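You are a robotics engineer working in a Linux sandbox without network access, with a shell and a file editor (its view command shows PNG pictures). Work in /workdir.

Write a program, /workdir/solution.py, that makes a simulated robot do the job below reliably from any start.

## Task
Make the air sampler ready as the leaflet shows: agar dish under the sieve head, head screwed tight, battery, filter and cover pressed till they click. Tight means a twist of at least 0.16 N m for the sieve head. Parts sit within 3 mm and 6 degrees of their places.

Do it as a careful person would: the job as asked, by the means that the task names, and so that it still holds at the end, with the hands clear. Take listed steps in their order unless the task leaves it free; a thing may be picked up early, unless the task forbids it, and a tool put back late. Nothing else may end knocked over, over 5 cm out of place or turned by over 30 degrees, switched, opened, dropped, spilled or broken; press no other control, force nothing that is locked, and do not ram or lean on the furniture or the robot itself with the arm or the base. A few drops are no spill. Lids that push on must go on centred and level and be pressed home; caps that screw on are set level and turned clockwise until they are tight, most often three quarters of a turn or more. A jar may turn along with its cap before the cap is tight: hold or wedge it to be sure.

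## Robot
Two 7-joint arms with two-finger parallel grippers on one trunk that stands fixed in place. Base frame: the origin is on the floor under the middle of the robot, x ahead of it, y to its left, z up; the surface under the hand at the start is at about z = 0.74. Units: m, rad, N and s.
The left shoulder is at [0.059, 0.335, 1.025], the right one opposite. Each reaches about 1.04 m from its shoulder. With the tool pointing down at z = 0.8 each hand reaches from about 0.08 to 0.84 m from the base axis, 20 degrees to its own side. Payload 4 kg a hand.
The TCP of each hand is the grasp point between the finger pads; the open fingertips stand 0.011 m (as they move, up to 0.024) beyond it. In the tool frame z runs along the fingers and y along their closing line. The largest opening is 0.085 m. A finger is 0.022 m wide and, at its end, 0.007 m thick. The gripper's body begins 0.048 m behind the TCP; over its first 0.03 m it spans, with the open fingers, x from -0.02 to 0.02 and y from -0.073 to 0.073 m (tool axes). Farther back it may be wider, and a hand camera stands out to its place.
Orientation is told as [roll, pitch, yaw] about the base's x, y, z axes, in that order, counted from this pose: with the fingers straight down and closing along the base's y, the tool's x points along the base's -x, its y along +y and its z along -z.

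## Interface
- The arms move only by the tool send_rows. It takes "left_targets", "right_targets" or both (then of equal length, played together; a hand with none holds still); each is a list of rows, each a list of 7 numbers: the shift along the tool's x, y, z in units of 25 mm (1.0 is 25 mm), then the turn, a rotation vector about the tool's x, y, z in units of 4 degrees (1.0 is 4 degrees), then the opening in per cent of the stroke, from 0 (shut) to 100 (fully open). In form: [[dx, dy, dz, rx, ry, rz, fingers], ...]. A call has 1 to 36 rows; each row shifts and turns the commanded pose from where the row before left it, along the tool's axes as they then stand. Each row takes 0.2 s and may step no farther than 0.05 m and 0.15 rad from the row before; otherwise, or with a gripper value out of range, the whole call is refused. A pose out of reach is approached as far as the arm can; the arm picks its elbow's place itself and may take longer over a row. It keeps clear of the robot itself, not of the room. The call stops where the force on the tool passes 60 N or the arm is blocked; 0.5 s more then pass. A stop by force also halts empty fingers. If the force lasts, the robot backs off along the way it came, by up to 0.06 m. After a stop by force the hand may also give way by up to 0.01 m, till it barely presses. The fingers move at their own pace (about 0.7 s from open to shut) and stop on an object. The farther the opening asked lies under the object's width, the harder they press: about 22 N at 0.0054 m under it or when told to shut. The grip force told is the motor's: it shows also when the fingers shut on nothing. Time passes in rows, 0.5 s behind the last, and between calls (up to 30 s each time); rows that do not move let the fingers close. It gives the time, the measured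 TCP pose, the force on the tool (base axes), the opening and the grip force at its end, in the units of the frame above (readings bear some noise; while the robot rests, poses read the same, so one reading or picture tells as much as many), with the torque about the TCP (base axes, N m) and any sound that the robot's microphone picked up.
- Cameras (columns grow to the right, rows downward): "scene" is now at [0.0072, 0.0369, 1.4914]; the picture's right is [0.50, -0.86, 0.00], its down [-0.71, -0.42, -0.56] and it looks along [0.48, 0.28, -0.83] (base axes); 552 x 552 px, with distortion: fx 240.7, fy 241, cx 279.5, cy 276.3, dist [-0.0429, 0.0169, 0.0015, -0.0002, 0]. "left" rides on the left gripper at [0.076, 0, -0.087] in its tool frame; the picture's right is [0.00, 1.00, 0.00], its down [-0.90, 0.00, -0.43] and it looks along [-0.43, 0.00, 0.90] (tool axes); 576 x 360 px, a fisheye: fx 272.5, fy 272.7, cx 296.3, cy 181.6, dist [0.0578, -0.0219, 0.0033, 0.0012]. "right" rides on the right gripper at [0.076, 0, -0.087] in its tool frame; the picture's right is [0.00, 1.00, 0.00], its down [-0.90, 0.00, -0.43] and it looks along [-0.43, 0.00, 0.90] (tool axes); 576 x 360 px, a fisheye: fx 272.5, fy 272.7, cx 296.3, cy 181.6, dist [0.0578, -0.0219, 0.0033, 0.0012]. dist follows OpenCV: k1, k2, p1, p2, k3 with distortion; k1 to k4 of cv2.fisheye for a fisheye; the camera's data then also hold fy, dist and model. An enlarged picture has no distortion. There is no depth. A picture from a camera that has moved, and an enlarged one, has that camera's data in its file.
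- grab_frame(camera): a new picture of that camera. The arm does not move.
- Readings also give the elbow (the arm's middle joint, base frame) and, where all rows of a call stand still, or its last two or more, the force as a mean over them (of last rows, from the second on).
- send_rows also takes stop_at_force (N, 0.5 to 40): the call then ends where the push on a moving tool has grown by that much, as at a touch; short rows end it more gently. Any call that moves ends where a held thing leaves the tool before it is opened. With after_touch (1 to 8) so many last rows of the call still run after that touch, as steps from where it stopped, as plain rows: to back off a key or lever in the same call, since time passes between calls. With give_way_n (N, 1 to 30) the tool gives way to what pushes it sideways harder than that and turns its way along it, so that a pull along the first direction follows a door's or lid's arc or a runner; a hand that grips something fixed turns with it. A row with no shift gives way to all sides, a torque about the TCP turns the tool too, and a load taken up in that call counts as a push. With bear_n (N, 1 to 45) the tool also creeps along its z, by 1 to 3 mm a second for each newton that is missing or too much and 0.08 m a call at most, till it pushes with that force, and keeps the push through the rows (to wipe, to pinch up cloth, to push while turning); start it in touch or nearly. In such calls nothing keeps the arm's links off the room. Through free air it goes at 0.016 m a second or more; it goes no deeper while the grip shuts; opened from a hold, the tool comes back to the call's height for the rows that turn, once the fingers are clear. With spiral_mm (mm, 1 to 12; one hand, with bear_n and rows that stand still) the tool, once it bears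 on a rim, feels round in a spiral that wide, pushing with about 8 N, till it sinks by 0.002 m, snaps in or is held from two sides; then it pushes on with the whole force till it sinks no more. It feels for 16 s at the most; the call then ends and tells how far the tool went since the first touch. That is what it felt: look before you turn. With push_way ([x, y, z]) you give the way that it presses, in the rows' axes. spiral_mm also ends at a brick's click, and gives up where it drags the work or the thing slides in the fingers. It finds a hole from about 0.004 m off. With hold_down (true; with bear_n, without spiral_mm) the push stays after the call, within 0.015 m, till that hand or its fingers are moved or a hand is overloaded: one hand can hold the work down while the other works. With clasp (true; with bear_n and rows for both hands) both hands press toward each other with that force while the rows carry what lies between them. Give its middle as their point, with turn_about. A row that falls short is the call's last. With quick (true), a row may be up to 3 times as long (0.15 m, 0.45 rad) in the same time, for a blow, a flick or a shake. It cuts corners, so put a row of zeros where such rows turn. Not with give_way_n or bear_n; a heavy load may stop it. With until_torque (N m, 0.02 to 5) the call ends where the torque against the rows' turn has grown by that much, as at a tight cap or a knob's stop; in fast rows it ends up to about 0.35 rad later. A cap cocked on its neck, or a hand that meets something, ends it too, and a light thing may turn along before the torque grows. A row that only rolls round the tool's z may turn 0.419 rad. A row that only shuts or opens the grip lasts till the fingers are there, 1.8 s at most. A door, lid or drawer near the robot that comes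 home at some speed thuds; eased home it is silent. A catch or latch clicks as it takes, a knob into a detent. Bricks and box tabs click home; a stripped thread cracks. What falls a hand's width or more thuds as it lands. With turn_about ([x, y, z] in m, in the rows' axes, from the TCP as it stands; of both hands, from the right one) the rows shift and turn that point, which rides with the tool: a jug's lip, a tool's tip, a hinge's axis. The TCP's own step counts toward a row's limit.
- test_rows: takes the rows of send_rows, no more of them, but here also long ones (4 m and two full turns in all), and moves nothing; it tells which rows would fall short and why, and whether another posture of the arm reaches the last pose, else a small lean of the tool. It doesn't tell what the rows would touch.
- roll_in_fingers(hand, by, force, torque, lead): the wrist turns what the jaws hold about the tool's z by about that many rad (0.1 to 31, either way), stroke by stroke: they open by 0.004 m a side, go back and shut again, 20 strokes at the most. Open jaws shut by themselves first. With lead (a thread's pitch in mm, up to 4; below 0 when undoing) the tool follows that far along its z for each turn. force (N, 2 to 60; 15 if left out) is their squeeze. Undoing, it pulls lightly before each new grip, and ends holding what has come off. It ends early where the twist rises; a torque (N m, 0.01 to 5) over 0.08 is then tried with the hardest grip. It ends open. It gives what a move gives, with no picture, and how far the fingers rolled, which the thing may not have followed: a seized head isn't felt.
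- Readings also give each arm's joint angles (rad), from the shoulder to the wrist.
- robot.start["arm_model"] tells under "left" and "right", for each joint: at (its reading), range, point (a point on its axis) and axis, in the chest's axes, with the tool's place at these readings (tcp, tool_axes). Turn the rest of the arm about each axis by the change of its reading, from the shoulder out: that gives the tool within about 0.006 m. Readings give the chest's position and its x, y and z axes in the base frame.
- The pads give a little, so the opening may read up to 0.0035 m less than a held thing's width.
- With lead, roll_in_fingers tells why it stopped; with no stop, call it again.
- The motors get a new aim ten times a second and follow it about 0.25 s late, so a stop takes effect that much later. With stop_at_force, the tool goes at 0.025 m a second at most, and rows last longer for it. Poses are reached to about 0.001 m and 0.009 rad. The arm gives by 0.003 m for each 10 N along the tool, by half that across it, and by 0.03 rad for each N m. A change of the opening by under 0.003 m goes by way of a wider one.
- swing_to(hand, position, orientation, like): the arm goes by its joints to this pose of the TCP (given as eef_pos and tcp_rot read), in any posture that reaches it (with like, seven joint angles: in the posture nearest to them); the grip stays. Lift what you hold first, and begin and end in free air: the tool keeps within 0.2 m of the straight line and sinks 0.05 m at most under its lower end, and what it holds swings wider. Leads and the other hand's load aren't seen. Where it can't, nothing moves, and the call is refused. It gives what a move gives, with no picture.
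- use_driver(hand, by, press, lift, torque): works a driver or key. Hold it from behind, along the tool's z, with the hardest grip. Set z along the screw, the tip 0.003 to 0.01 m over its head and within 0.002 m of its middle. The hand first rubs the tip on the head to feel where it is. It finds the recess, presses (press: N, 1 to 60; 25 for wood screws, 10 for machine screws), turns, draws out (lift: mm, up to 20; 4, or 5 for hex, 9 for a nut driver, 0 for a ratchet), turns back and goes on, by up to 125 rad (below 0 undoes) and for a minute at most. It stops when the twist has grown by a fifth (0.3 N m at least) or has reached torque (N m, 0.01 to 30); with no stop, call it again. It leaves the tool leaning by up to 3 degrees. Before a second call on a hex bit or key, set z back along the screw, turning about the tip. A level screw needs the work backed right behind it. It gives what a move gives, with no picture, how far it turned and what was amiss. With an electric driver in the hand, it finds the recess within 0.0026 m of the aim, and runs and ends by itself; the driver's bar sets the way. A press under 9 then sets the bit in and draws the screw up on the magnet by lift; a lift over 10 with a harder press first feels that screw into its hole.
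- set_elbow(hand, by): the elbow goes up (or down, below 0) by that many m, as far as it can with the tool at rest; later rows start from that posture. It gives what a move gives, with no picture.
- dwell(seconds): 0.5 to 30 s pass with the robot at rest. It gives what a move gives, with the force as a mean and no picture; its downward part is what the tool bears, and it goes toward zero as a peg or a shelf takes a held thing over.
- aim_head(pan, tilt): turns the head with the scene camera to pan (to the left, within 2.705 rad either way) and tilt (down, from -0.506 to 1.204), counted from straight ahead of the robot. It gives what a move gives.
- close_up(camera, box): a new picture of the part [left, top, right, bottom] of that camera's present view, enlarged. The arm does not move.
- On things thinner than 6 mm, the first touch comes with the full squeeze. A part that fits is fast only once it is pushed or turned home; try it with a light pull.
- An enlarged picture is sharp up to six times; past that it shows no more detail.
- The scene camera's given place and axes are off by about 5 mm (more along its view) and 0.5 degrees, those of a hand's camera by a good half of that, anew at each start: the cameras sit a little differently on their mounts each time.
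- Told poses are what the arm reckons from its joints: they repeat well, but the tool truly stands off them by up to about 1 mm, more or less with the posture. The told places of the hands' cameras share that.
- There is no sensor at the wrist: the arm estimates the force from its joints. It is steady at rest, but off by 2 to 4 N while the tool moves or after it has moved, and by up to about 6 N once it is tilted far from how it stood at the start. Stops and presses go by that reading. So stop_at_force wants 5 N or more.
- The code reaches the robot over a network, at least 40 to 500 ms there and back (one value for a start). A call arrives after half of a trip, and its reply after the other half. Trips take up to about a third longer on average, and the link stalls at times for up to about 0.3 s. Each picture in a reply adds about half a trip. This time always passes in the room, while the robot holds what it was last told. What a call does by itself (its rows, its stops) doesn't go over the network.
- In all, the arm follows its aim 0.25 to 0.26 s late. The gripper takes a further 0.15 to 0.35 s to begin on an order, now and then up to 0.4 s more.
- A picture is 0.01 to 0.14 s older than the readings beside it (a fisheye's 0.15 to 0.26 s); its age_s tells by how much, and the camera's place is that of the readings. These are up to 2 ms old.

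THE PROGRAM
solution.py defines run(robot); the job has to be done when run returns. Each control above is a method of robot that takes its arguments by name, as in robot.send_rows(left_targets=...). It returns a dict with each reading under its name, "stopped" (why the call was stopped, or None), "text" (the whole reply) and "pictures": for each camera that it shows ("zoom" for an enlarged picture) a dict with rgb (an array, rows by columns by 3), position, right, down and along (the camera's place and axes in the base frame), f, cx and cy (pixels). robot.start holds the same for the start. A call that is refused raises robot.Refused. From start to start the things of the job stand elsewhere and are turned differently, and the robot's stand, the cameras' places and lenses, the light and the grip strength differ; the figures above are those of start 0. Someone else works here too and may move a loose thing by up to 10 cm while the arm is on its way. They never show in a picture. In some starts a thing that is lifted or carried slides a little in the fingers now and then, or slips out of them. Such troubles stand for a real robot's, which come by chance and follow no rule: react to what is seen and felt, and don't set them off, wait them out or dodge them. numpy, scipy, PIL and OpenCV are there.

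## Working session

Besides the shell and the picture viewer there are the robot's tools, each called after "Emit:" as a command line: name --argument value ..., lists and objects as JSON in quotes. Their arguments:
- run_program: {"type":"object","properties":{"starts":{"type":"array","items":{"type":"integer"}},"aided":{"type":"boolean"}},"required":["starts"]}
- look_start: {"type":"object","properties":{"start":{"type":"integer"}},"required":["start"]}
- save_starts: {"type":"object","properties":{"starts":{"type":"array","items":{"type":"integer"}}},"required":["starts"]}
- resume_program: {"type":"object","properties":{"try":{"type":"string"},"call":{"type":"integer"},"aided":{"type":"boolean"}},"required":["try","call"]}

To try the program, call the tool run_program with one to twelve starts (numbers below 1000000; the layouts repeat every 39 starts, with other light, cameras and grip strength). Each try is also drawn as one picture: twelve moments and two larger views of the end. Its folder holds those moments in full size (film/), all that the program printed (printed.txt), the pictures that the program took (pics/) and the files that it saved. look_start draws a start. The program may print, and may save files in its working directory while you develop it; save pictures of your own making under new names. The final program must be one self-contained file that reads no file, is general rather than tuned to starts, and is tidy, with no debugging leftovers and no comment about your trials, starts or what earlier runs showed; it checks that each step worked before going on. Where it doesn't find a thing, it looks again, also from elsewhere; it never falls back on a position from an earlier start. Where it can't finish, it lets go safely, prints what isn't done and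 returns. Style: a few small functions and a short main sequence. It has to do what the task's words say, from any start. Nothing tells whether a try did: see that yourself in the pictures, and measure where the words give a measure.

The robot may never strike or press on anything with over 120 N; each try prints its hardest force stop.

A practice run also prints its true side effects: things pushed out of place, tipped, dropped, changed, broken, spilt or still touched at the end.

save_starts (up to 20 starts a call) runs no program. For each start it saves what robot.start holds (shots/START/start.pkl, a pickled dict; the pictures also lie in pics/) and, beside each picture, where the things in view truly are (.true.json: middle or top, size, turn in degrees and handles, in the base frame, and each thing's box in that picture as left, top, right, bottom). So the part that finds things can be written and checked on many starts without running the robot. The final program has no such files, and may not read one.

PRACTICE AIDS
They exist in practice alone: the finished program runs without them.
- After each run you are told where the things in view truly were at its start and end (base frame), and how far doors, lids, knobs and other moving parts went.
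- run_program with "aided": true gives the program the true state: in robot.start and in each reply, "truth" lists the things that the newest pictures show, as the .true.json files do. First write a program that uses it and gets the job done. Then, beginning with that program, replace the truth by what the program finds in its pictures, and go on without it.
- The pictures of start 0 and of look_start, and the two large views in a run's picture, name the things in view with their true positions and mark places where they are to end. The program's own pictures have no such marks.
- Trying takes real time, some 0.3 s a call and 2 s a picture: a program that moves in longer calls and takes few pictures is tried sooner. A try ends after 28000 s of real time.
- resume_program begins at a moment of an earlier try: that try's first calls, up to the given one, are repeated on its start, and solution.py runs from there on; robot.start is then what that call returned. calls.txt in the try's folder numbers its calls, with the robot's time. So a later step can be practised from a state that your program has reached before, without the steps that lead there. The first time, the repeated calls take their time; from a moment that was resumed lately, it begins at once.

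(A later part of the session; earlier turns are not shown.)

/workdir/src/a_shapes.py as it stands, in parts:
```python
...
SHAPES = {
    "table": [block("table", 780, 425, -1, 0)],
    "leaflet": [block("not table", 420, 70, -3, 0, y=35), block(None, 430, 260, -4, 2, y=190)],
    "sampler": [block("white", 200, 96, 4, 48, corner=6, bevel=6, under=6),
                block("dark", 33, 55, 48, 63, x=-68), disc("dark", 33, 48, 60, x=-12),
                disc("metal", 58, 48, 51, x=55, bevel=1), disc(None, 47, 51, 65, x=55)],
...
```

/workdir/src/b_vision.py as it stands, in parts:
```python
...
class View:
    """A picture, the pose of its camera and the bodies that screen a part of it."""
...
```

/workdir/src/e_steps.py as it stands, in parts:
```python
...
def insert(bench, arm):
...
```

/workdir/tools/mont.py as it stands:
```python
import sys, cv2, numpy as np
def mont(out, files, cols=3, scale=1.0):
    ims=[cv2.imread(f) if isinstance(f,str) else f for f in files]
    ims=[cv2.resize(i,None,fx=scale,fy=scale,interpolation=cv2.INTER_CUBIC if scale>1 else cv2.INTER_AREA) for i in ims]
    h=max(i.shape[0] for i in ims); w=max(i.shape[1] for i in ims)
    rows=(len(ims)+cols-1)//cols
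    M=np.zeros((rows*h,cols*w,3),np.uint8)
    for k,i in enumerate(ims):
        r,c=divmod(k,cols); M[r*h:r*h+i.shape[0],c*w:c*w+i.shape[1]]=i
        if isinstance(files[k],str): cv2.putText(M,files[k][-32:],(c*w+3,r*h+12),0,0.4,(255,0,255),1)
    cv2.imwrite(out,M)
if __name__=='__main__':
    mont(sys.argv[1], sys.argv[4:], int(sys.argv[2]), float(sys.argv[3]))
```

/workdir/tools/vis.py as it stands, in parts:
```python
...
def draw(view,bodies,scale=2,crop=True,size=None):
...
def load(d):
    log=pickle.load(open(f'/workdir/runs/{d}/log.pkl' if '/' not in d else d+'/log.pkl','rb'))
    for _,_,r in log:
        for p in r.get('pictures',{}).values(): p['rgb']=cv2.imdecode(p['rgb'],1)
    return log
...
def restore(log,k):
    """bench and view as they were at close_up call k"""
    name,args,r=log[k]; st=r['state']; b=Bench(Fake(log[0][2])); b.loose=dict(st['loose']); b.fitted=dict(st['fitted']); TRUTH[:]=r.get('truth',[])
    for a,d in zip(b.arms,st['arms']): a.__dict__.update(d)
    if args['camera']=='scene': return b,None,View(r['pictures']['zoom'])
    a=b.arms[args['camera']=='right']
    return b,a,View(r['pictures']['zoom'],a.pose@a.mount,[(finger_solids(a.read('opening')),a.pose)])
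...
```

Emit:
run_program --starts '[39,41,42,43,44,45,47,48,49,50,51,52]' --aided true

```text
start 39: the program ran to its end; ended at 398 s after 189 calls; force stops 0; side effects: none; picture: runs/024_start39/film.png
truly, at the start (base frame, m): air sampler middle [0.442, 0.315, 0.772], turned -66.0 degrees; agar dish middle [0.307, 0.207, 0.747], turned 32.0 degrees; battery pack middle [0.495, 0.626, 0.765], turned -16.0 degrees; exhaust filter middle [0.335, 0.548, 0.764], turned 86.0 degrees; sieve head middle [0.306, 0.315, 0.756], turned 169.0 degrees; dust cover middle [0.405, 0.125, 0.753], turned 119.0 degrees; leaflet middle [0.616, 0.342, 0.887], turned -90.0 degrees
truly, at the end (base frame, m): air sampler middle [0.442, 0.315, 0.772], turned -66.0 degrees; agar dish middle [0.465, 0.264, 0.807], turned 86.0 degrees; battery pack middle [0.415, 0.377, 0.813], turned -66.0 degrees; exhaust filter middle [0.437, 0.326, 0.814], turned -36.0 degrees; sieve head middle [0.465, 0.265, 0.808], turned 173.0 degrees; dust cover middle [0.465, 0.265, 0.831], turned 121.0 degrees; tin middle [0.178, 0.88, 0.748], turned -90.0 degrees; logger middle [0.108, 0.955, 0.748], turned -6.0 degrees
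[43] Trouble: the filter is no longer where it was
[189] The air sampler is ready.

start 41: the program ran to its end; ended at 309 s after 164 calls; force stops 0; side effects: none; picture: runs/024_start41/film.png
truly, at the start (base frame, m): air sampler middle [0.407, 0.376, 0.772], turned 29.0 degrees; agar dish middle [0.35, 0.198, 0.747], turned 79.0 degrees; battery pack middle [0.337, 0.593, 0.765], turned -126.0 degrees; exhaust filter middle [0.481, 0.567, 0.764], turned -127.0 degrees; sieve head middle [0.449, 0.226, 0.756], turned -88.0 degrees; dust cover middle [0.379, 0.112, 0.753], turned 35.0 degrees; leaflet middle [0.609, 0.367, 0.887], turned -91.0 degrees
truly, at the end (base frame, m): air sampler middle [0.407, 0.376, 0.772], turned 29.0 degrees; agar dish middle [0.456, 0.403, 0.807], turned 79.0 degrees; battery pack middle [0.348, 0.343, 0.814], turned -151.0 degrees; exhaust filter middle [0.397, 0.371, 0.814], turned -167.0 degrees; sieve head middle [0.456, 0.403, 0.808], turned -89.0 degrees; dust cover middle [0.456, 0.403, 0.831], turned 35.0 degrees; tin middle [0.178, 0.88, 0.748], turned -90.0 degrees; logger middle [0.108, 0.955, 0.748], turned -6.0 degrees
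[164] The air sampler is ready.

start 42: the program ran to its end; ended at 337 s after 169 calls; force stops 0; side effects: none; picture: runs/024_start42/film.png
truly, at the start (base frame, m): air sampler middle [0.345, 0.317, 0.772], turned -32.0 degrees; agar dish middle [0.434, 0.185, 0.747], turned 82.0 degrees; battery pack middle [0.306, 0.491, 0.765], turned -122.0 degrees; exhaust filter middle [0.289, 0.554, 0.764], turned 172.0 degrees; sieve head middle [0.319, 0.096, 0.756], turned 141.0 degrees; dust cover middle [0.442, 0.089, 0.753], turned 60.0 degrees; leaflet middle [0.549, 0.395, 0.887], turned -88.0 degrees
truly, at the end (base frame, m): air sampler middle [0.345, 0.317, 0.772], turned -32.0 degrees; agar dish middle [0.392, 0.288, 0.807], turned 80.0 degrees; battery pack middle [0.287, 0.353, 0.813], turned 148.0 degrees; exhaust filter middle [0.335, 0.324, 0.814], turned 169.0 degrees; sieve head middle [0.392, 0.288, 0.808], turned 140.0 degrees; dust cover middle [0.392, 0.288, 0.831], turned 57.0 degrees
[169] The air sampler is ready.

start 43: the program ran to its end; ended at 395 s after 185 calls; force stops 0; side effects: none; picture: runs/024_start43/film.png
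truly, at the start (base frame, m): air sampler middle [0.617, -0.002, 0.772], turned 112.0 degrees; agar dish middle [0.553, -0.269, 0.747], turned 81.0 degrees; battery pack middle [0.711, 0.099, 0.765], turned 138.0 degrees; exhaust filter middle [0.763, 0.076, 0.764], turned -80.0 degrees; sieve head middle [0.564, -0.167, 0.756], turned 31.0 degrees; dust cover middle [0.425, -0.172, 0.753], turned -14.0 degrees; leaflet middle [0.831, -0.074, 0.887], turned -135.0 degrees
truly, at the end (base frame, m): air sampler middle [0.616, -0.002, 0.772], turned 112.0 degrees; agar dish middle [0.596, 0.049, 0.807], turned 73.0 degrees; battery pack middle [0.642, -0.066, 0.814], turned 112.0 degrees; exhaust filter middle [0.621, -0.014, 0.814], turned -84.0 degrees; sieve head middle [0.596, 0.049, 0.808], turned 26.0 degrees; dust cover middle [0.596, 0.049, 0.831], turned -9.0 degrees
[161] Trouble: the cover is no longer where it was
[185] The air sampler is ready.

start 44: the program ran to its end; ended at 423 s after 207 calls; force stops 0; side effects: none; picture: runs/024_start44/film.png
truly, at the start (base frame, m): air sampler middle [0.409, 0.281, 0.772], turned 87.0 degrees; agar dish middle [0.349, 0.074, 0.747], turned -4.0 degrees; battery pack middle [0.522, 0.55, 0.765], turned 163.0 degrees; exhaust filter middle [0.405, 0.448, 0.764], turned -88.0 degrees; sieve head middle [0.518, 0.233, 0.756], turned 123.0 degrees; dust cover middle [0.486, 0.121, 0.753], turned -105.0 degrees; leaflet middle [0.663, 0.31, 0.887], turned -90.0 degrees; tin middle [0.228, 0.83, 0.748], turned -90.0 degrees; desiccant middle [0.298, 0.9, 0.748], turned 7.0 degrees
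truly, at the end (base frame, m): air sampler middle [0.409, 0.281, 0.772], turned 88.0 degrees; agar dish middle [0.412, 0.336, 0.807], turned -7.0 degrees; battery pack middle [0.406, 0.213, 0.814], turned 88.0 degrees; exhaust filter middle [0.408, 0.269, 0.814], turned -83.0 degrees; sieve head middle [0.411, 0.336, 0.808], turned 126.0 degrees; dust cover middle [0.411, 0.336, 0.831], turned -108.0 degrees; tin middle [0.228, 0.83, 0.748], turned -90.0 degrees; logger middle [0.158, 0.905, 0.748], turned -6.0 degrees
[84] Trouble: the head is no longer where it was
[207] The air sampler is ready.

start 45: the program ran to its end; ended at 312 s after 130 calls; force stops 0; side effects: none; picture: runs/024_start45/film.png
truly, at the start (base frame, m): air sampler middle [0.641, -0.113, 0.772], turned -131.0 degrees; agar dish middle [0.546, -0.049, 0.747], turned 11.0 degrees; battery pack middle [0.603, 0.036, 0.765], turned 72.0 degrees; exhaust filter middle [0.696, 0.165, 0.764], turned 156.0 degrees; sieve head middle [0.531, -0.342, 0.756], turned -49.0 degrees; dust cover middle [0.386, -0.263, 0.753], turned -37.0 degrees; leaflet middle [0.759, -0.179, 0.887], turned -135.0 degrees
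truly, at the end (base frame, m): air sampler middle [0.641, -0.113, 0.772], turned -131.0 degrees; agar dish middle [0.546, -0.049, 0.747], turned 11.0 degrees; battery pack middle [0.603, 0.036, 0.765], turned 72.0 degrees; exhaust filter middle [0.696, 0.165, 0.764], turned 156.0 degrees; sieve head middle [0.531, -0.342, 0.756], turned -49.0 degrees; dust cover middle [0.386, -0.263, 0.753], turned -37.0 degrees
truly, parts that move: sample box right back ear turns from 90 (shut) to 0 (open) degrees: 0 at the start, 0 to 0 on the way, 0 at the end; sample box right lid wing turns from 90 (shut) to 0 (open) degrees: 0 at the start, 0 to 0 on the way, 0 at the end
[30] Trouble: the leaflet is nowhere to be seen
[62] Trouble: the leaflet is nowhere to be seen
[94] Trouble: the leaflet is nowhere to be seen
[126] Trouble: the leaflet is nowhere to be seen
[130] Not fitted and secured: battery, filter, dish, head, cover

start 47: the program ran to its end; ended at 389 s after 182 calls; force stops 0; side effects: none; picture: runs/024_start47/film.png
truly, at the start (base frame, m): air sampler middle [0.634, -0.049, 0.772], turned -167.0 degrees; agar dish middle [0.48, -0.015, 0.747], turned 140.0 degrees; battery pack middle [0.577, 0.096, 0.765], turned 102.0 degrees; exhaust filter middle [0.791, 0.065, 0.764], turned 25.0 degrees; sieve head middle [0.547, -0.232, 0.756], turned 38.0 degrees; dust cover middle [0.381, -0.265, 0.753], turned -108.0 degrees; leaflet middle [0.759, -0.179, 0.887], turned -135.0 degrees
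truly, at the end (base frame, m): air sampler middle [0.634, -0.049, 0.772], turned -167.0 degrees; agar dish middle [0.58, -0.061, 0.807], turned 142.0 degrees; battery pack middle [0.7, -0.034, 0.813], turned 13.0 degrees; exhaust filter middle [0.646, -0.046, 0.814], turned -144.0 degrees; sieve head middle [0.581, -0.061, 0.808], turned 1.0 degrees; dust cover middle [0.581, -0.061, 0.831], turned -106.0 degrees
[45] Trouble: the filter is no longer where it was
[182] The air sampler is ready.

start 48: the program ran to its end; ended at 133 s after 68 calls; force stops 0; side effects: none; picture: runs/024_start48/film.png
truly, at the start (base frame, m): air sampler middle [0.66, 0.126, 0.772], turned 7.0 degrees; agar dish middle [0.553, 0.222, 0.747], turned -87.0 degrees; battery pack middle [0.805, 0.355, 0.765], turned 128.0 degrees; exhaust filter middle [0.761, 0.235, 0.764], turned 180.0 degrees; sieve head middle [0.544, -0.057, 0.756], turned 154.0 degrees; dust cover middle [0.47, 0.005, 0.753], turned -22.0 degrees; leaflet middle [0.759, -0.038, 0.887], turned -135.0 degrees
truly, at the end (base frame, m): air sampler middle [0.66, 0.126, 0.772], turned 7.0 degrees; agar dish middle [0.553, 0.222, 0.747], turned -87.0 degrees; battery pack middle [0.793, 0.398, 0.751], turned 63.0 degrees; exhaust filter middle [0.761, 0.235, 0.764], turned 180.0 degrees; sieve head middle [0.544, -0.057, 0.756], turned 154.0 degrees; dust cover middle [0.47, 0.005, 0.753], turned -22.0 degrees
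truly, parts that move: sample box right back ear turns from 90 (shut) to 0 (open) degrees: 0 at the start, 0 to 0 on the way, 0 at the end; sample box right lid wing turns from 90 (shut) to 0 (open) degrees: 0 at the start, 0 to 0 on the way, 0 at the end; sample box right side turns from 90 (shut) to 0 (open) degrees: 0 at the start, 0 to 0 on the way, 0 at the end
[26] Trouble: stopped in row 5 (left hand): the held thing left the tool; the commanded pose is now the measured one
[29] Trouble: no hand has room to take the battery
[31] Trouble: no hand has room to take the battery
[33] Trouble: no hand has room to take the battery
[35] Trouble: no hand has room to take the battery
[37] Trouble: no hand has room to take the battery
[39] Trouble: no hand has room to take the battery
[41] Trouble: no hand has room to take the battery
[43] Trouble: no hand has room to take the battery
[45] Trouble: no hand has room to take the battery
[47] Trouble: no hand has room to take the battery
[49] Trouble: no hand has room to take the battery
[51] Trouble: no hand has room to take the battery
[53] Trouble: no hand has room to take the battery
[55] Trouble: no hand has room to take the battery
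[57] Trouble: no hand has room to take the battery
[59] Trouble: no hand has room to take the battery
[61] Trouble: no hand has room to take the battery
[63] Trouble: no hand has room to take the battery
[65] Trouble: no hand has room to take the battery
[68] Not fitted and secured: battery, filter, dish, head, cover

start 49: the program ran to its end; ended at 129 s after 80 calls; force stops 0; side effects: none; picture: runs/024_start49/film.png
truly, at the start (base frame, m): air sampler middle [0.679, 0.244, 0.772], turned 26.0 degrees; agar dish middle [0.451, -0.002, 0.747], turned 136.0 degrees; battery pack middle [0.574, 0.116, 0.765], turned 41.0 degrees; exhaust filter middle [0.794, 0.068, 0.764], turned 119.0 degrees; sieve head middle [0.501, 0.098, 0.756], turned -129.0 degrees; dust cover middle [0.342, -0.135, 0.753], turned -102.0 degrees; leaflet middle [0.629, -0.127, 0.887], turned -137.0 degrees
truly, at the end (base frame, m): air sampler middle [0.679, 0.244, 0.772], turned 26.0 degrees; agar dish middle [0.451, -0.002, 0.747], turned 136.0 degrees; battery pack middle [0.617, 0.214, 0.813], turned -155.0 degrees; exhaust filter middle [0.794, 0.068, 0.764], turned 119.0 degrees; sieve head middle [0.501, 0.098, 0.756], turned -129.0 degrees; dust cover middle [0.342, -0.135, 0.753], turned -102.0 degrees; leaflet middle [0.629, -0.127, 0.887], turned -137.0 degrees
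[37] Trouble: no hand has room to take the filter
[41] Trouble: no hand has room to take the filter
[43] Trouble: no hand has room to take the filter
[45] Trouble: no hand has room to take the filter
[47] Trouble: no hand has room to take the filter
[49] Trouble: no hand has room to take the filter
[51] Trouble: no hand has room to take the filter
[53] Trouble: no hand has room to take the filter
[55] Trouble: no hand has room to take the filter
[57] Trouble: no hand has room to take the filter
[59] Trouble: no hand has room to take the filter
[61] Trouble: no hand has room to take the filter
[63] Trouble: no hand has room to take the filter
[65] Trouble: no hand has room to take the filter
[67] Trouble: no hand has room to take the filter
[69] Trouble: no hand has room to take the filter
[71] Trouble: no hand has room to take the filter
[73] Trouble: no hand has room to take the filter
[75] Trouble: no hand has room to take the filter
[77] Trouble: no hand has room to take the filter
[80] Not fitted and secured: filter, dish, head, cover

start 50: the program ran to its end; ended at 352 s after 165 calls; force stops 0; side effects: none; picture: runs/024_start50/film.png
truly, at the start (base frame, m): air sampler middle [0.404, 0.378, 0.772], turned -69.0 degrees; agar dish middle [0.238, 0.179, 0.747], turned -61.0 degrees; battery pack middle [0.325, 0.561, 0.765], turned 125.0 degrees; exhaust filter middle [0.325, 0.678, 0.764], turned -51.0 degrees; sieve head middle [0.375, 0.212, 0.756], turned -45.0 degrees; dust cover middle [0.267, 0.08, 0.753], turned 70.0 degrees; leaflet middle [0.564, 0.36, 0.887], turned -90.0 degrees
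truly, at the end (base frame, m): air sampler middle [0.404, 0.378, 0.772], turned -69.0 degrees; agar dish middle [0.424, 0.326, 0.807], turned -70.0 degrees; battery pack middle [0.38, 0.441, 0.814], turned 111.0 degrees; exhaust filter middle [0.4, 0.389, 0.814], turned -52.0 degrees; sieve head middle [0.423, 0.326, 0.808], turned -43.0 degrees; dust cover middle [0.423, 0.326, 0.831], turned 71.0 degrees; tin middle [0.128, 0.88, 0.748], turned -90.0 degrees; logger middle [0.058, 0.955, 0.748], turned -6.0 degrees
truly, parts that move: sample box right lid wing turns from 90 (shut) to 0 (open) degrees: 0 at the start, 0 to 0 on the way, 0 at the end; sample box right back ear turns from 90 (shut) to 0 (open) degrees: 0 at the start, 0 to 0 on the way, 0 at the end; sample box right side turns from 90 (shut) to 0 (open) degrees: 0 at the start, 0 to 0 on the way, 0 at the end
[165] The air sampler is ready.

start 51: the program ran to its end; ended at 329 s after 174 calls; force stops 0; side effects: none; picture: runs/024_start51/film.png
truly, at the start (base frame, m): air sampler middle [0.433, 0.366, 0.772], turned -126.0 degrees; agar dish middle [0.496, 0.103, 0.747], turned 59.0 degrees; battery pack middle [0.291, 0.269, 0.765], turned 166.0 degrees; exhaust filter middle [0.492, 0.545, 0.764], turned -173.0 degrees; sieve head middle [0.414, 0.059, 0.756], turned -173.0 degrees; dust cover middle [0.325, 0.133, 0.753], turned -38.0 degrees; leaflet middle [0.614, 0.305, 0.887], turned -89.0 degrees
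truly, at the end (base frame, m): air sampler middle [0.433, 0.366, 0.772], turned -126.0 degrees; agar dish middle [0.401, 0.321, 0.807], turned 59.0 degrees; battery pack middle [0.473, 0.421, 0.814], turned -126.0 degrees; exhaust filter middle [0.44, 0.375, 0.814], turned -179.0 degrees; sieve head middle [0.4, 0.321, 0.808], turned -180.0 degrees; dust cover middle [0.4, 0.321, 0.831], turned -38.0 degrees; tin middle [0.178, 0.83, 0.748], turned -90.0 degrees; logger middle [0.108, 0.905, 0.748], turned -6.0 degrees; desiccant middle [0.248, 0.9, 0.748], turned 7.0 degrees
truly, parts that move: sample box right lid wing turns from 90 (shut) to 0 (open) degrees: 0 at the start, 0 to 0 on the way, 0 at the end; sample box right back ear turns from 90 (shut) to 0 (open) degrees: 0 at the start, 0 to 0 on the way, 0 at the end
[41] Trouble: the filter is no longer where it was
[174] The air sampler is ready.

start 52: the program ran to its end; ended at 456 s after 212 calls; force stops 0; side effects: none; picture: runs/024_start52/film.png
truly, at the start (base frame, m): air sampler middle [0.694, 0.104, 0.772], turned -144.0 degrees; agar dish middle [0.354, 0.0, 0.747], turned -2.0 degrees; battery pack middle [0.606, 0.169, 0.765], turned -118.0 degrees; exhaust filter middle [0.658, 0.21, 0.764], turned -42.0 degrees; sieve head middle [0.507, 0.021, 0.756], turned -144.0 degrees; dust cover middle [0.452, -0.068, 0.753], turned -13.0 degrees; leaflet middle [0.724, -0.073, 0.887], turned -135.0 degrees
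truly, at the end (base frame, m): air sampler middle [0.694, 0.104, 0.772], turned -144.0 degrees; agar dish middle [0.649, 0.071, 0.807], turned 3.0 degrees; battery pack middle [0.749, 0.144, 0.813], turned 36.0 degrees; exhaust filter middle [0.703, 0.111, 0.814], turned 55.0 degrees; sieve head middle [0.649, 0.072, 0.808], turned -146.0 degrees; dust cover middle [0.649, 0.072, 0.831], turned -9.0 degrees
[59] Trouble: the filter did not enter its seat
[107] Trouble: the head is no longer where it was
[212] The air sampler is ready.
```

```bash
cd /workdir; for s in 45 48 49; do echo == $s; grep -v "   step\|travel\|calibrate" runs/024_start$s/notes.txt | cut -c1-180 | head -42; done; grep -h "\] table" runs/024*/notes.txt runs/021*/notes.txt runs/015*/notes.txt
```

```text
== 45
[1 0] table 0.7679 0.6701 <640.0 -66.1 740.0 | -135.3 0.0 0.0>
[13 27]   sighting sampler 0.7119 0.9586 <621.8 -111.4 740.0 | -130.9 -0.0 -0.0> MISS [-19.2   1.6   0.5] tilt 0
[13 27]   sighting battery 0.8508 0.8519 <584.7 35.8 740.0 | 74.1 0.0 0.0> MISS [-18.3  -0.2   0.4] tilt 0
[13 27]   sighting battery 0.8116 0.8824 <612.9 29.4 762.2 | -104.8 -0.0 90.0> MISS [-14.6  -0.1  -2.8] tilt 0
[13 27]   sighting battery 0.7914 0.5849 <584.5 37.4 790.7 | 85.5 -0.0 0.0> MISS [-18.5   1.4   0.3] tilt 0
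[13 27]   sighting filter 0.7353 0.8864 <675.2 163.4 740.0 | -0.1 -0.0 0.0> MISS [-20.8  -1.6   0.5] tilt 0
[13 27]   sighting dish 0.8793 0.8571 <528.2 -47.8 740.0 | 0.0 -0.0 -0.0> MISS [-17.8   1.2   0.6] tilt 0
[13 27]   sighting head 0.9419 0.6 <515.1 -336.3 740.0 | -0.1 -0.0 -0.0> MISS [-15.9   5.7   0.1] tilt 0
[13 27]   sighting cover 0.9065 1 <373.9 -259.8 740.0 | 0.1 0.0 0.0> MISS [-12.1   3.2   0.5] tilt 0
[13 27]   sighting cover 0.8849 1 <365.7 -253.9 767.0 | 0.0 0.0 0.0> MISS [-20.3   9.1   0.5] tilt 0
[13 27]   sighting cover 0.8326 0.6923 <366.5 -251.8 766.6 | -74.9 -39.0 -0.0> MISS [-17.3   3.    3.1] tilt 0
[13 27]   sighting cover 0.8316 0.7436 <363.3 -255.1 766.6 | 14.0 -39.0 -0.0> MISS [-14.5   9.9   3.1] tilt 0
[13 27]   sighting cover 0.7788 0.65 <365.1 -253.3 766.6 | -30.5 -39.0 -0.0> MISS [-13.6   5.4   3.1] tilt 0
[15 27] plan look at the table 0.2028 right <539.9 7.0 980.0 | -30.0 0.0 0.0>
[20 48]   local sampler 0.9545 <641.4 -112.8 740.1 | -131.4 -0.0 -0.0> MISS [0.4 0.2 0.6] tilt 0
[20 48]   local battery 0.5385 <590.4 40.1 740.0 | 74.7 -0.0 0.0> MISS [-12.6   4.1   0.4] tilt 0
[20 48]   sighting battery 0.8772 0.9307 <604.2 36.3 740.0 | 73.0 -0.0 -0.0> MISS [1.2 0.3 0.3] tilt 0
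[20 48]   sighting battery 0.8661 0.8265 <604.3 36.6 790.7 | 74.0 -0.0 0.0> MISS [1.3 0.6 0.3] tilt 0
[20 48]   sighting battery 0.8332 0.6588 <631.8 28.7 762.2 | -106.6 0.0 90.0> MISS [ 4.5 -0.1 -2.8] tilt 0
[20 48]   sighting battery 0.782 0.6628 <580.4 43.9 762.2 | 73.6 -0.0 90.0> MISS [ 1.7  0.7 -2.8] tilt 0
[20 48]   local filter 0.2111 <677.3 158.1 740.0 | -0.1 0.0 0.0> MISS [-18.7  -6.9   0.5] tilt 0
[20 48]   sighting filter 0.8376 0.8901 <698.0 166.0 740.0 | 0.0 -0.0 -0.0> MISS [2.  1.  0.5] tilt 0
[20 48]   local dish 0.05085 <529.0 -46.5 740.0 | 0.1 -0.0 -0.0> MISS [-17.    2.5   0.6] tilt 0
[20 48]   sighting dish 1 1 <546.5 -48.4 740.0 | 0.2 -0.0 -0.0> MISS [0.5 0.6 0.6] tilt 0
[20 48]   local head 0.3137 <516.0 -336.3 740.0 | -0.0 -0.0 -0.0> MISS [-15.    5.7   0.1] tilt 0
[20 48] plan look at the table 0.04585 right <374.1 -153.3 980.0 | -45.0 0.0 0.0>
[22 54]   local sampler 0.8908 <640.5 -112.9 740.1 | -131.4 0.0 -0.0> MISS [-0.5  0.   0.6] tilt 0
[22 54]   local battery 1 <604.0 36.2 740.0 | 72.3 -0.0 0.0> MISS [1.  0.2 0.3] tilt 0
[22 54]   local dish 0.7963 <546.2 -48.9 740.0 | 0.2 -0.0 -0.0> MISS [0.2 0.1 0.6] tilt 0
[22 54]   sighting dish 0.9357 0.7963 <546.2 -48.9 740.0 | 0.0 -0.0 -0.0> MISS [0.2 0.1 0.6] tilt 0
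[22 54]   local head 0.2727 <517.4 -338.6 740.0 | -0.0 -0.0 -0.0> MISS [-13.6   3.4   0.1] tilt 0
[22 54]   local cover 0.9655 <386.3 -263.1 740.0 | 0.1 0.0 -0.0> MISS [ 0.3 -0.1  0.5] tilt 0
[22 54] plan look at the table 1.516 left <747.0 154.8 988.7 | 165.0 25.8 0.0>
[28 73]   local sampler 1 <643.0 -113.7 740.2 | -131.3 0.1 -0.0> MISS [ 2.  -0.7  0.7] tilt 0
[28 73]   local battery 0.1458 <603.7 36.5 740.0 | 72.3 -0.0 -0.0> MISS [0.7 0.5 0.3] tilt 0
[28 73]   local filter 0.8857 <698.1 165.5 740.0 | -0.1 0.0 0.0> MISS [2.1 0.5 0.5] tilt 0
[28 73]   local dish 0.5294 <550.4 -46.8 740.0 | 0.2 -0.0 -0.0> MISS [4.4 2.2 0.6] tilt 0
[28 73] plan look at the table 1.647 left <790.1 214.0 923.5 | 30.0 -25.8 -0.0>
[30 82] PRINT Trouble: the leaflet is nowhere to be seen
[33 84] table 0.775 0.6425 <642.6 -67.5 740.0 | -134.7 0.0 0.0>
[47 105] plan look at the table 0.2048 right <542.2 5.2 980.0 | -30.0 0.0 0.0>
[52 122]   local sampler 0.9615 <643.6 -111.8 740.3 | -131.6 0.1 -0.0> MISS [2.6 1.2 0.8] tilt 0
== 48
[1 0] table 0.7526 0.8324 <649.8 73.8 740.0 | -134.5 0.0 0.0>
[13 26]   sighting leaflet 0.6686 0.9398 <716.1 10.9 740.0 | -134.4 0.0 68.0> 
[13 26]   sighting sampler 0.8383 0.9942 <653.5 130.3 740.0 | 7.2 0.0 0.0> MISS [-6.5  4.3  0.5] tilt 0
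[13 26]   sighting sampler 0.535 0.6909 <630.2 127.3 740.0 | -172.7 -0.0 -0.0> MISS [-29.8   1.3   0.5] tilt 0
[13 26]   sighting battery 0.8565 0.92 <796.2 358.8 740.0 | 123.9 0.0 0.0> MISS [-8.8  3.8  0.3] tilt 0
[13 26]   sighting battery 0.8468 0.8163 <821.8 373.8 762.2 | -57.5 -0.0 90.0> MISS [-4.6  5.2 -2.8] tilt 0
[13 26]   sighting battery 0.8148 0.7551 <796.6 358.8 790.7 | 123.2 0.0 0.0> MISS [-8.4  3.8  0.3] tilt 0
[13 26]   sighting battery 0.8027 0.7551 <778.2 346.4 762.2 | 122.2 0.0 90.0> MISS [-5.3  4.9 -2.8] tilt 0
[13 26]   sighting filter 0.7099 0.9318 <753.5 239.1 740.0 | -0.1 -0.0 -0.0> MISS [-7.5  4.1  0.5] tilt 0
[13 26]   sighting dish 0.8743 0.7368 <545.5 225.9 740.0 | -0.1 -0.0 0.0> MISS [-7.5  3.9  0.6] tilt 0
[13 26]   sighting fallen dish 0.8847 0.6875 <553.9 -50.9 759.0 | -160.4 90.0 4.6> MISS [  -6.4 -274.8   12. ] tilt 0
[13 26]   sighting head 0.9527 0.6 <538.5 -53.4 740.0 | 0.0 -0.0 -0.0> MISS [-5.5  3.6  0.1] tilt 0
[13 26]   sighting cover 0.9121 1 <465.1 8.1 740.0 | 0.0 -0.0 0.0> MISS [-4.9  3.1  0.5] tilt 0
[13 26]   sighting cover 0.8978 1 <454.9 7.8 767.0 | 0.0 0.0 -0.0> MISS [-15.1   2.8   0.5] tilt 0
[13 26]   sighting cover 0.8467 0.7 <454.5 11.0 766.6 | -44.7 -39.0 0.0> MISS [-9.5  0.   3.1] tilt 0
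[13 26]   sighting cover 0.843 0.675 <454.5 6.5 766.6 | 44.6 -39.0 -0.0> MISS [-9.5  7.5  3.1] tilt 0
[13 26]   sighting cover 0.7853 0.7073 <453.5 7.8 766.6 | 0.1 -39.0 0.0> MISS [-8.   2.8  3.1] tilt 0
[15 26]   local sampler 1 <653.5 130.3 740.0 | 7.2 0.0 0.0> MISS [-6.4  4.3  0.5] tilt 0
[15 26] plan look at the table 0.2259 left <653.5 205.3 980.0 | -90.0 0.0 0.0>
[19 44]   local leaflet 0.9621 <721.0 3.4 740.0 | -135.0 0.0 68.0> 
[19 44]   local sampler 0.9941 <660.5 125.5 740.2 | 7.0 0.0 0.0> MISS [ 0.5 -0.5  0.7] tilt 0
[19 44]   local battery 0.8333 <805.8 355.4 740.0 | 127.9 0.0 -0.0> MISS [0.8 0.4 0.3] tilt 0
[19 44]   local filter 0.8636 <762.4 234.5 740.0 | -0.3 -0.0 -0.0> MISS [ 1.4 -0.5  0.5] tilt 0
[19 44]   local dish 1 <553.6 222.8 740.0 | -0.1 0.0 -0.0> MISS [0.6 0.8 0.6] tilt 0
[19 44]   local head 0.375 <545.4 -54.1 740.0 | -0.1 0.0 -0.0> MISS [1.4 2.9 0.1] tilt 0
[19 44]   local cover 0.1667 <465.7 7.2 740.0 | 0.1 -0.0 0.0> MISS [-4.3  2.2  0.5] tilt 0
[19 44] plan take the battery 1.651 left <802.7 353.0 787.8 | -142.1 22.0 0.0> 0.022
[21 51]   local leaflet 0.5263 <721.8 4.7 740.0 | -134.8 -0.0 68.0> 
[21 51]   local sampler 0.52 <661.0 127.0 740.2 | 7.0 0.0 0.0> MISS [1.  1.  0.7] tilt 0
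[21 51]   local battery 0.9286 <804.6 354.9 740.0 | 127.4 0.0 0.0> MISS [-0.4 -0.1  0.3] tilt 0
[21 51]   local filter 0.8131 <761.6 234.6 740.0 | 0.1 -0.0 -0.0> MISS [ 0.6 -0.4  0.5] tilt 0
[21 51] plan take the battery 1.542 left <801.5 352.5 787.8 | -142.6 22.0 0.0> 0.022
[23 55]   local battery 0.9967 <805.0 354.9 740.1 | 127.6 0.0 -0.0> MISS [ 0.  -0.1  0.5] tilt 0
[24 59] at <801.7 353.0 787.8 | -142.3 22.2 0.2> [-0.2   0.55 -0.11]
[25 61] gripped 0.022 27.3
[26 63]    .. send_rows {} stopped in row 5 (left hand): the held thing left the tool; the commanded pose is now the measured one None [-0.6, 1.6, -1.4] [1.1, 2.0, -0.1]
[26 63] PRINT Trouble: stopped in row 5 (left hand): the held thing left the tool; the commanded pose is now the measured one
[29 66]   local leaflet 0.4186 <721.3 4.7 740.0 | -135.1 -0.0 68.0> 
[29 66]   sighting battery 0.7809 0.6406 <805.6 396.9 740.0 | 10.9 0.0 -0.0> MISS [12.6 -1.1 14.4] tilt 90
[29 66]   sighting battery 0.6596 0.6311 <796.8 383.7 740.0 | 97.8 -0.0 0.0> MISS [  3.8 -14.3  14.3] tilt 90
[29 66]   sighting battery 0.788 0.7705 <803.8 396.7 790.7 | 10.6 0.0 -0.0> MISS [10.8 -1.3 14.4] tilt 90
[29 66]   sighting battery 0.7588 0.5966 <788.7 393.9 790.7 | 10.5 -0.0 -0.0> MISS [-4.3 -4.1 14.4] tilt 90
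== 49
[1 0] table 0.6994 0.5374 <624.7 45.3 740.0 | -135.5 0.0 0.0>
[13 23]   sighting leaflet 0.6662 0.84 <599.7 -84.1 740.0 | -137.3 -0.0 68.0> 
[13 23]   sighting leaflet 0.6428 0.6915 <658.6 -29.8 740.0 | -137.3 -0.0 68.0> 
[13 23]   sighting sampler 0.8985 0.8 <698.7 258.4 740.0 | 26.2 -0.0 0.0> MISS [19.7 14.4  0.5] tilt 0
[13 23]   sighting sampler 0.5971 0.6402 <678.9 248.7 740.0 | -154.7 0.0 -0.0> MISS [-0.1  4.6  0.5] tilt 0
[13 23]   sighting battery 0.9139 0.9836 <592.1 127.5 740.0 | 42.3 0.0 0.0> MISS [18.1 11.4  0.4] tilt 0
[13 23]   sighting battery 0.6221 0.5692 <574.8 137.4 740.0 | 103.4 0.0 0.0> MISS [ 0.8 21.4  0.4] tilt 0
[13 23]   sighting battery 0.8974 0.7377 <592.2 127.4 790.7 | 43.0 0.0 0.0> MISS [18.2 11.4  0.3] tilt 0
[13 23]   sighting battery 0.8594 0.5536 <613.8 110.7 762.2 | -133.5 -0.0 90.0> MISS [21.4 12.2 -2.8] tilt 0
[13 23]   sighting battery 0.7577 0.5614 <576.0 144.7 762.2 | 44.8 0.0 90.0> MISS [19.8 10.7 -2.8] tilt 0
[13 23]   sighting filter 0.7952 0.8478 <817.4 78.7 740.0 | 0.1 -0.0 -0.0> MISS [23.4 10.7  0.5] tilt 0
[13 23]   sighting dish 0.9276 0.7805 <464.4 6.8 740.0 | -0.0 -0.0 -0.0> MISS [13.4  8.8  0.6] tilt 0
[13 23]   sighting head 0.888 0.5 <514.3 109.0 740.0 | 0.0 -0.0 0.0> MISS [13.3 11.   0.1] tilt 0
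[13 23]   sighting cover 0.9489 1 <352.4 -128.3 740.0 | 0.2 -0.0 -0.0> MISS [10.4  6.7  0.5] tilt 0
[13 23]   sighting cover 0.9582 0.6512 <343.0 -125.8 766.6 | 59.4 -39.0 -0.0> MISS [ 5.3 16.5  3.1] tilt 0
[13 23]   sighting cover 0.9372 1 <344.6 -124.7 767.0 | 0.0 -0.0 -0.0> MISS [ 2.6 10.3  0.5] tilt 0
[13 23]   sighting cover 0.9126 1 <341.2 -125.1 766.6 | 13.3 -39.0 -0.0> MISS [ 7.5 11.8  3.1] tilt 0
[13 23]   sighting cover 0.8808 1 <342.4 -122.0 766.6 | -58.3 -39.0 0.0> MISS [4.9 5.7 3.1] tilt 0
[15 23]   local sampler 0.8 <698.8 258.4 740.0 | 26.2 -0.1 0.0> MISS [19.7 14.4  0.5] tilt 0
[15 23] plan look at the table 0.2951 left <661.3 193.4 980.0 | 60.0 0.0 0.0>
[19 37]   local leaflet 0.8235 <597.0 -81.9 740.0 | -136.8 -0.0 68.0> 
[19 37]   local sampler 0.4315 <706.3 254.4 740.1 | 25.8 -0.0 0.0> MISS [27.3 10.4  0.6] tilt 0
[19 37]   sighting sampler 0.8682 0.98 <681.2 242.1 740.1 | 25.7 -0.0 0.0> MISS [ 2.1 -1.9  0.6] tilt 0
[19 37]   local battery 0.252 <592.7 128.6 740.0 | 42.9 0.0 0.0> MISS [18.7 12.6  0.4] tilt 0
[19 37]   sighting battery 0.8241 0.8939 <576.3 114.2 740.0 | 40.7 -0.0 0.0> MISS [ 2.3 -1.8  0.3] tilt 0
[19 37]   sighting battery 0.8997 0.7717 <573.2 111.5 790.7 | 40.6 -0.0 0.0> MISS [-0.8 -4.5  0.3] tilt 0
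[19 37]   local filter 0.0625 <817.0 78.7 740.0 | 0.1 -0.0 -0.0> MISS [23.  10.7  0.5] tilt 0
[19 37]   sighting filter 0.8668 0.81 <796.3 66.6 740.0 | 0.1 -0.0 -0.0> MISS [ 2.3 -1.4  0.5] tilt 0
[19 37]   sighting filter 0.8493 0.728 <802.7 64.4 789.0 | 0.2 -0.0 -0.0> MISS [ 8.7 -3.6  0.5] tilt 0
[19 37]   local head 0.3111 <511.4 103.8 740.0 | -0.1 -0.0 0.0> MISS [10.4  5.8  0.1] tilt 0
[19 37] plan take the battery 0.889 left <576.3 114.2 783.2 | 40.7 -0.0 0.0> 0.044
[21 43]   local leaflet 0.9268 <594.4 -81.3 740.0 | -137.1 -0.0 68.0> 
[21 43]   local sampler 0.9555 <677.7 241.8 740.2 | 25.8 -0.1 0.0> MISS [-1.3 -2.3  0.7] tilt 0
[21 43]   local battery 1 <573.6 114.3 740.0 | 40.8 -0.0 -0.0> MISS [-0.4 -1.7  0.4] tilt 0
[21 43]   local filter 0.7 <792.5 66.3 740.0 | 0.1 -0.0 -0.0> MISS [-1.5 -1.7  0.5] tilt 0
[21 43]   sighting filter 0.71 0.7333 <792.5 66.2 740.0 | -0.0 0.0 -0.0> MISS [-1.5 -1.8  0.5] tilt 0
[21 43]   local head 0.2365 <514.6 107.9 740.0 | -0.1 -0.0 0.0> MISS [13.6  9.9  0.1] tilt 0
[21 43]   sighting head 0.9712 0.8217 <500.0 97.0 740.0 | -0.1 0.0 -0.0> MISS [-1.  -1.   0.1] tilt 0
[21 43] plan take the battery 0.7268 left <573.6 114.3 783.2 | 40.8 -0.0 -0.0> 0.044
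[23 47]   local battery 0.9763 <574.6 115.2 740.2 | 41.1 0.0 -0.0> MISS [ 0.6 -0.8  0.6] tilt 0
[24 50] at <575.1 115.7 783.5 | 41.0 -0.2 0.2> [0.46 0.49 0.1 ]
[25 52] gripped 0.044 25.6
[1 0] table 0.5963 0.4605 <445.5 364.3 740.0 | -89.6 0.0 0.0>
[1 0] table 0.6932 0.6782 <467.7 358.2 740.0 | -90.3 0.0 0.0>
[1 0] table 0.5994 0.7228 <422.0 357.7 740.0 | -90.7 0.0 0.0>
[1 0] table 0.6569 0.8763 <694.2 -41.0 740.0 | -135.0 0.0 0.0>
[1 0] table 0.74 0.6416 <507.8 317.6 740.0 | -90.0 0.0 0.0>
[1 0] table 0.7679 0.6701 <640.0 -66.1 740.0 | -135.3 0.0 0.0>
[33 84] table 0.775 0.6425 <642.6 -67.5 740.0 | -134.7 0.0 0.0>
[65 156] table 0.775 0.6425 <642.5 -67.5 740.0 | -134.7 0.0 0.0>
[97 229] table 0.7748 0.6477 <642.5 -67.5 740.0 | -134.7 0.0 0.0>
[1 0] table 0.7747 0.5467 <647.3 -67.3 740.0 | -135.3 0.0 0.0>
[1 0] table 0.7526 0.8324 <649.8 73.8 740.0 | -134.5 0.0 0.0>
[1 0] table 0.6994 0.5374 <624.7 45.3 740.0 | -135.5 0.0 0.0>
[1 0] table 0.7574 0.4819 <411.6 365.8 740.0 | -90.1 0.0 0.0>
[1 0] table 0.7312 0.7371 <464.5 301.8 740.0 | -90.9 0.0 0.0>
[7 6] table 0.6931 0.7915 <619.4 31.8 740.0 | -135.2 0.0 0.0>
[1 0] table 0.6603 0.6797 <447.2 318.3 740.0 | -90.6 0.0 0.0>
[1 0] table 0.7853 0.642 <398.9 316.6 740.0 | -90.9 0.0 0.0>
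[1 0] table 0.6328 0.7283 <651.0 -70.2 740.0 | -134.7 0.0 0.0>
[1 0] table 0.6365 0.6908 <654.2 -73.8 740.0 | -134.9 0.0 0.0>
[1 0] table 0.7548 0.7247 <613.6 -24.9 740.0 | -135.1 0.0 0.0>
[1 0] table 0.6602 0.4975 <478.0 306.5 740.0 | -89.6 0.0 0.0>
[1 0] table 0.7694 0.75 <616.7 31.4 740.0 | -135.7 0.0 0.0>
[1 0] table 0.7056 0.6682 <420.2 407.9 740.0 | -90.6 0.0 0.0>
[1 0] table 0.7067 0.5509 <655.5 -140.8 740.0 | -135.7 0.0 0.0>
[1 0] table 0.7308 0.6054 <603.9 -36.9 740.0 | -135.1 0.0 0.0>
[1 0] table 0.6988 0.6859 <423.9 418.0 740.0 | -90.1 0.0 0.0>
[1 0] table 0.7066 0.8565 <617.4 40.0 740.0 | -135.6 0.0 0.0>
[1 0] table 0.657 0.6829 <455.2 360.6 740.0 | -90.6 0.0 0.0>
[1 0] table 0.7227 0.8528 <413.0 352.8 740.0 | -89.7 0.0 0.0>
[1 0] table 0.7123 0.7143 <505.5 312.7 740.0 | -90.6 0.0 0.0>
[1 0] table 0.7047 0.6327 <645.8 -137.4 740.0 | -135.0 0.0 0.0>
```

```bash
cd /workdir && cat > tmp/v1.py <<'EOF'
import sys; sys.path.insert(0,'tools')
from vis import *
ims=[]
for s in (45,48,49):
    log=load(f'024_start{s}')
    ks=[k for k,(n,a,r) in enumerate(log) if n=='close_up' and a['camera']=='scene']
    b,a,v=restore(log,ks[0])
    k0=[k for k,(n,a,r) in enumerate(log) if n=='grab_frame' and k<ks[0]-1][-1]
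    v0=View(log[k0][2]['pictures']['scene'])
    im=draw(v0,[(SHAPES['table'],b.loose['table'])],crop=False,size=600)
    ims.append(np.vstack([im,cv2.resize(draw(v,[(SHAPES['table'],b.loose['table'])],crop=False),(600,600))]))
cv2.imwrite('tmp/o.png',np.hstack(ims))
EOF
python3 tmp/v1.py
```

```text
(no output)
```

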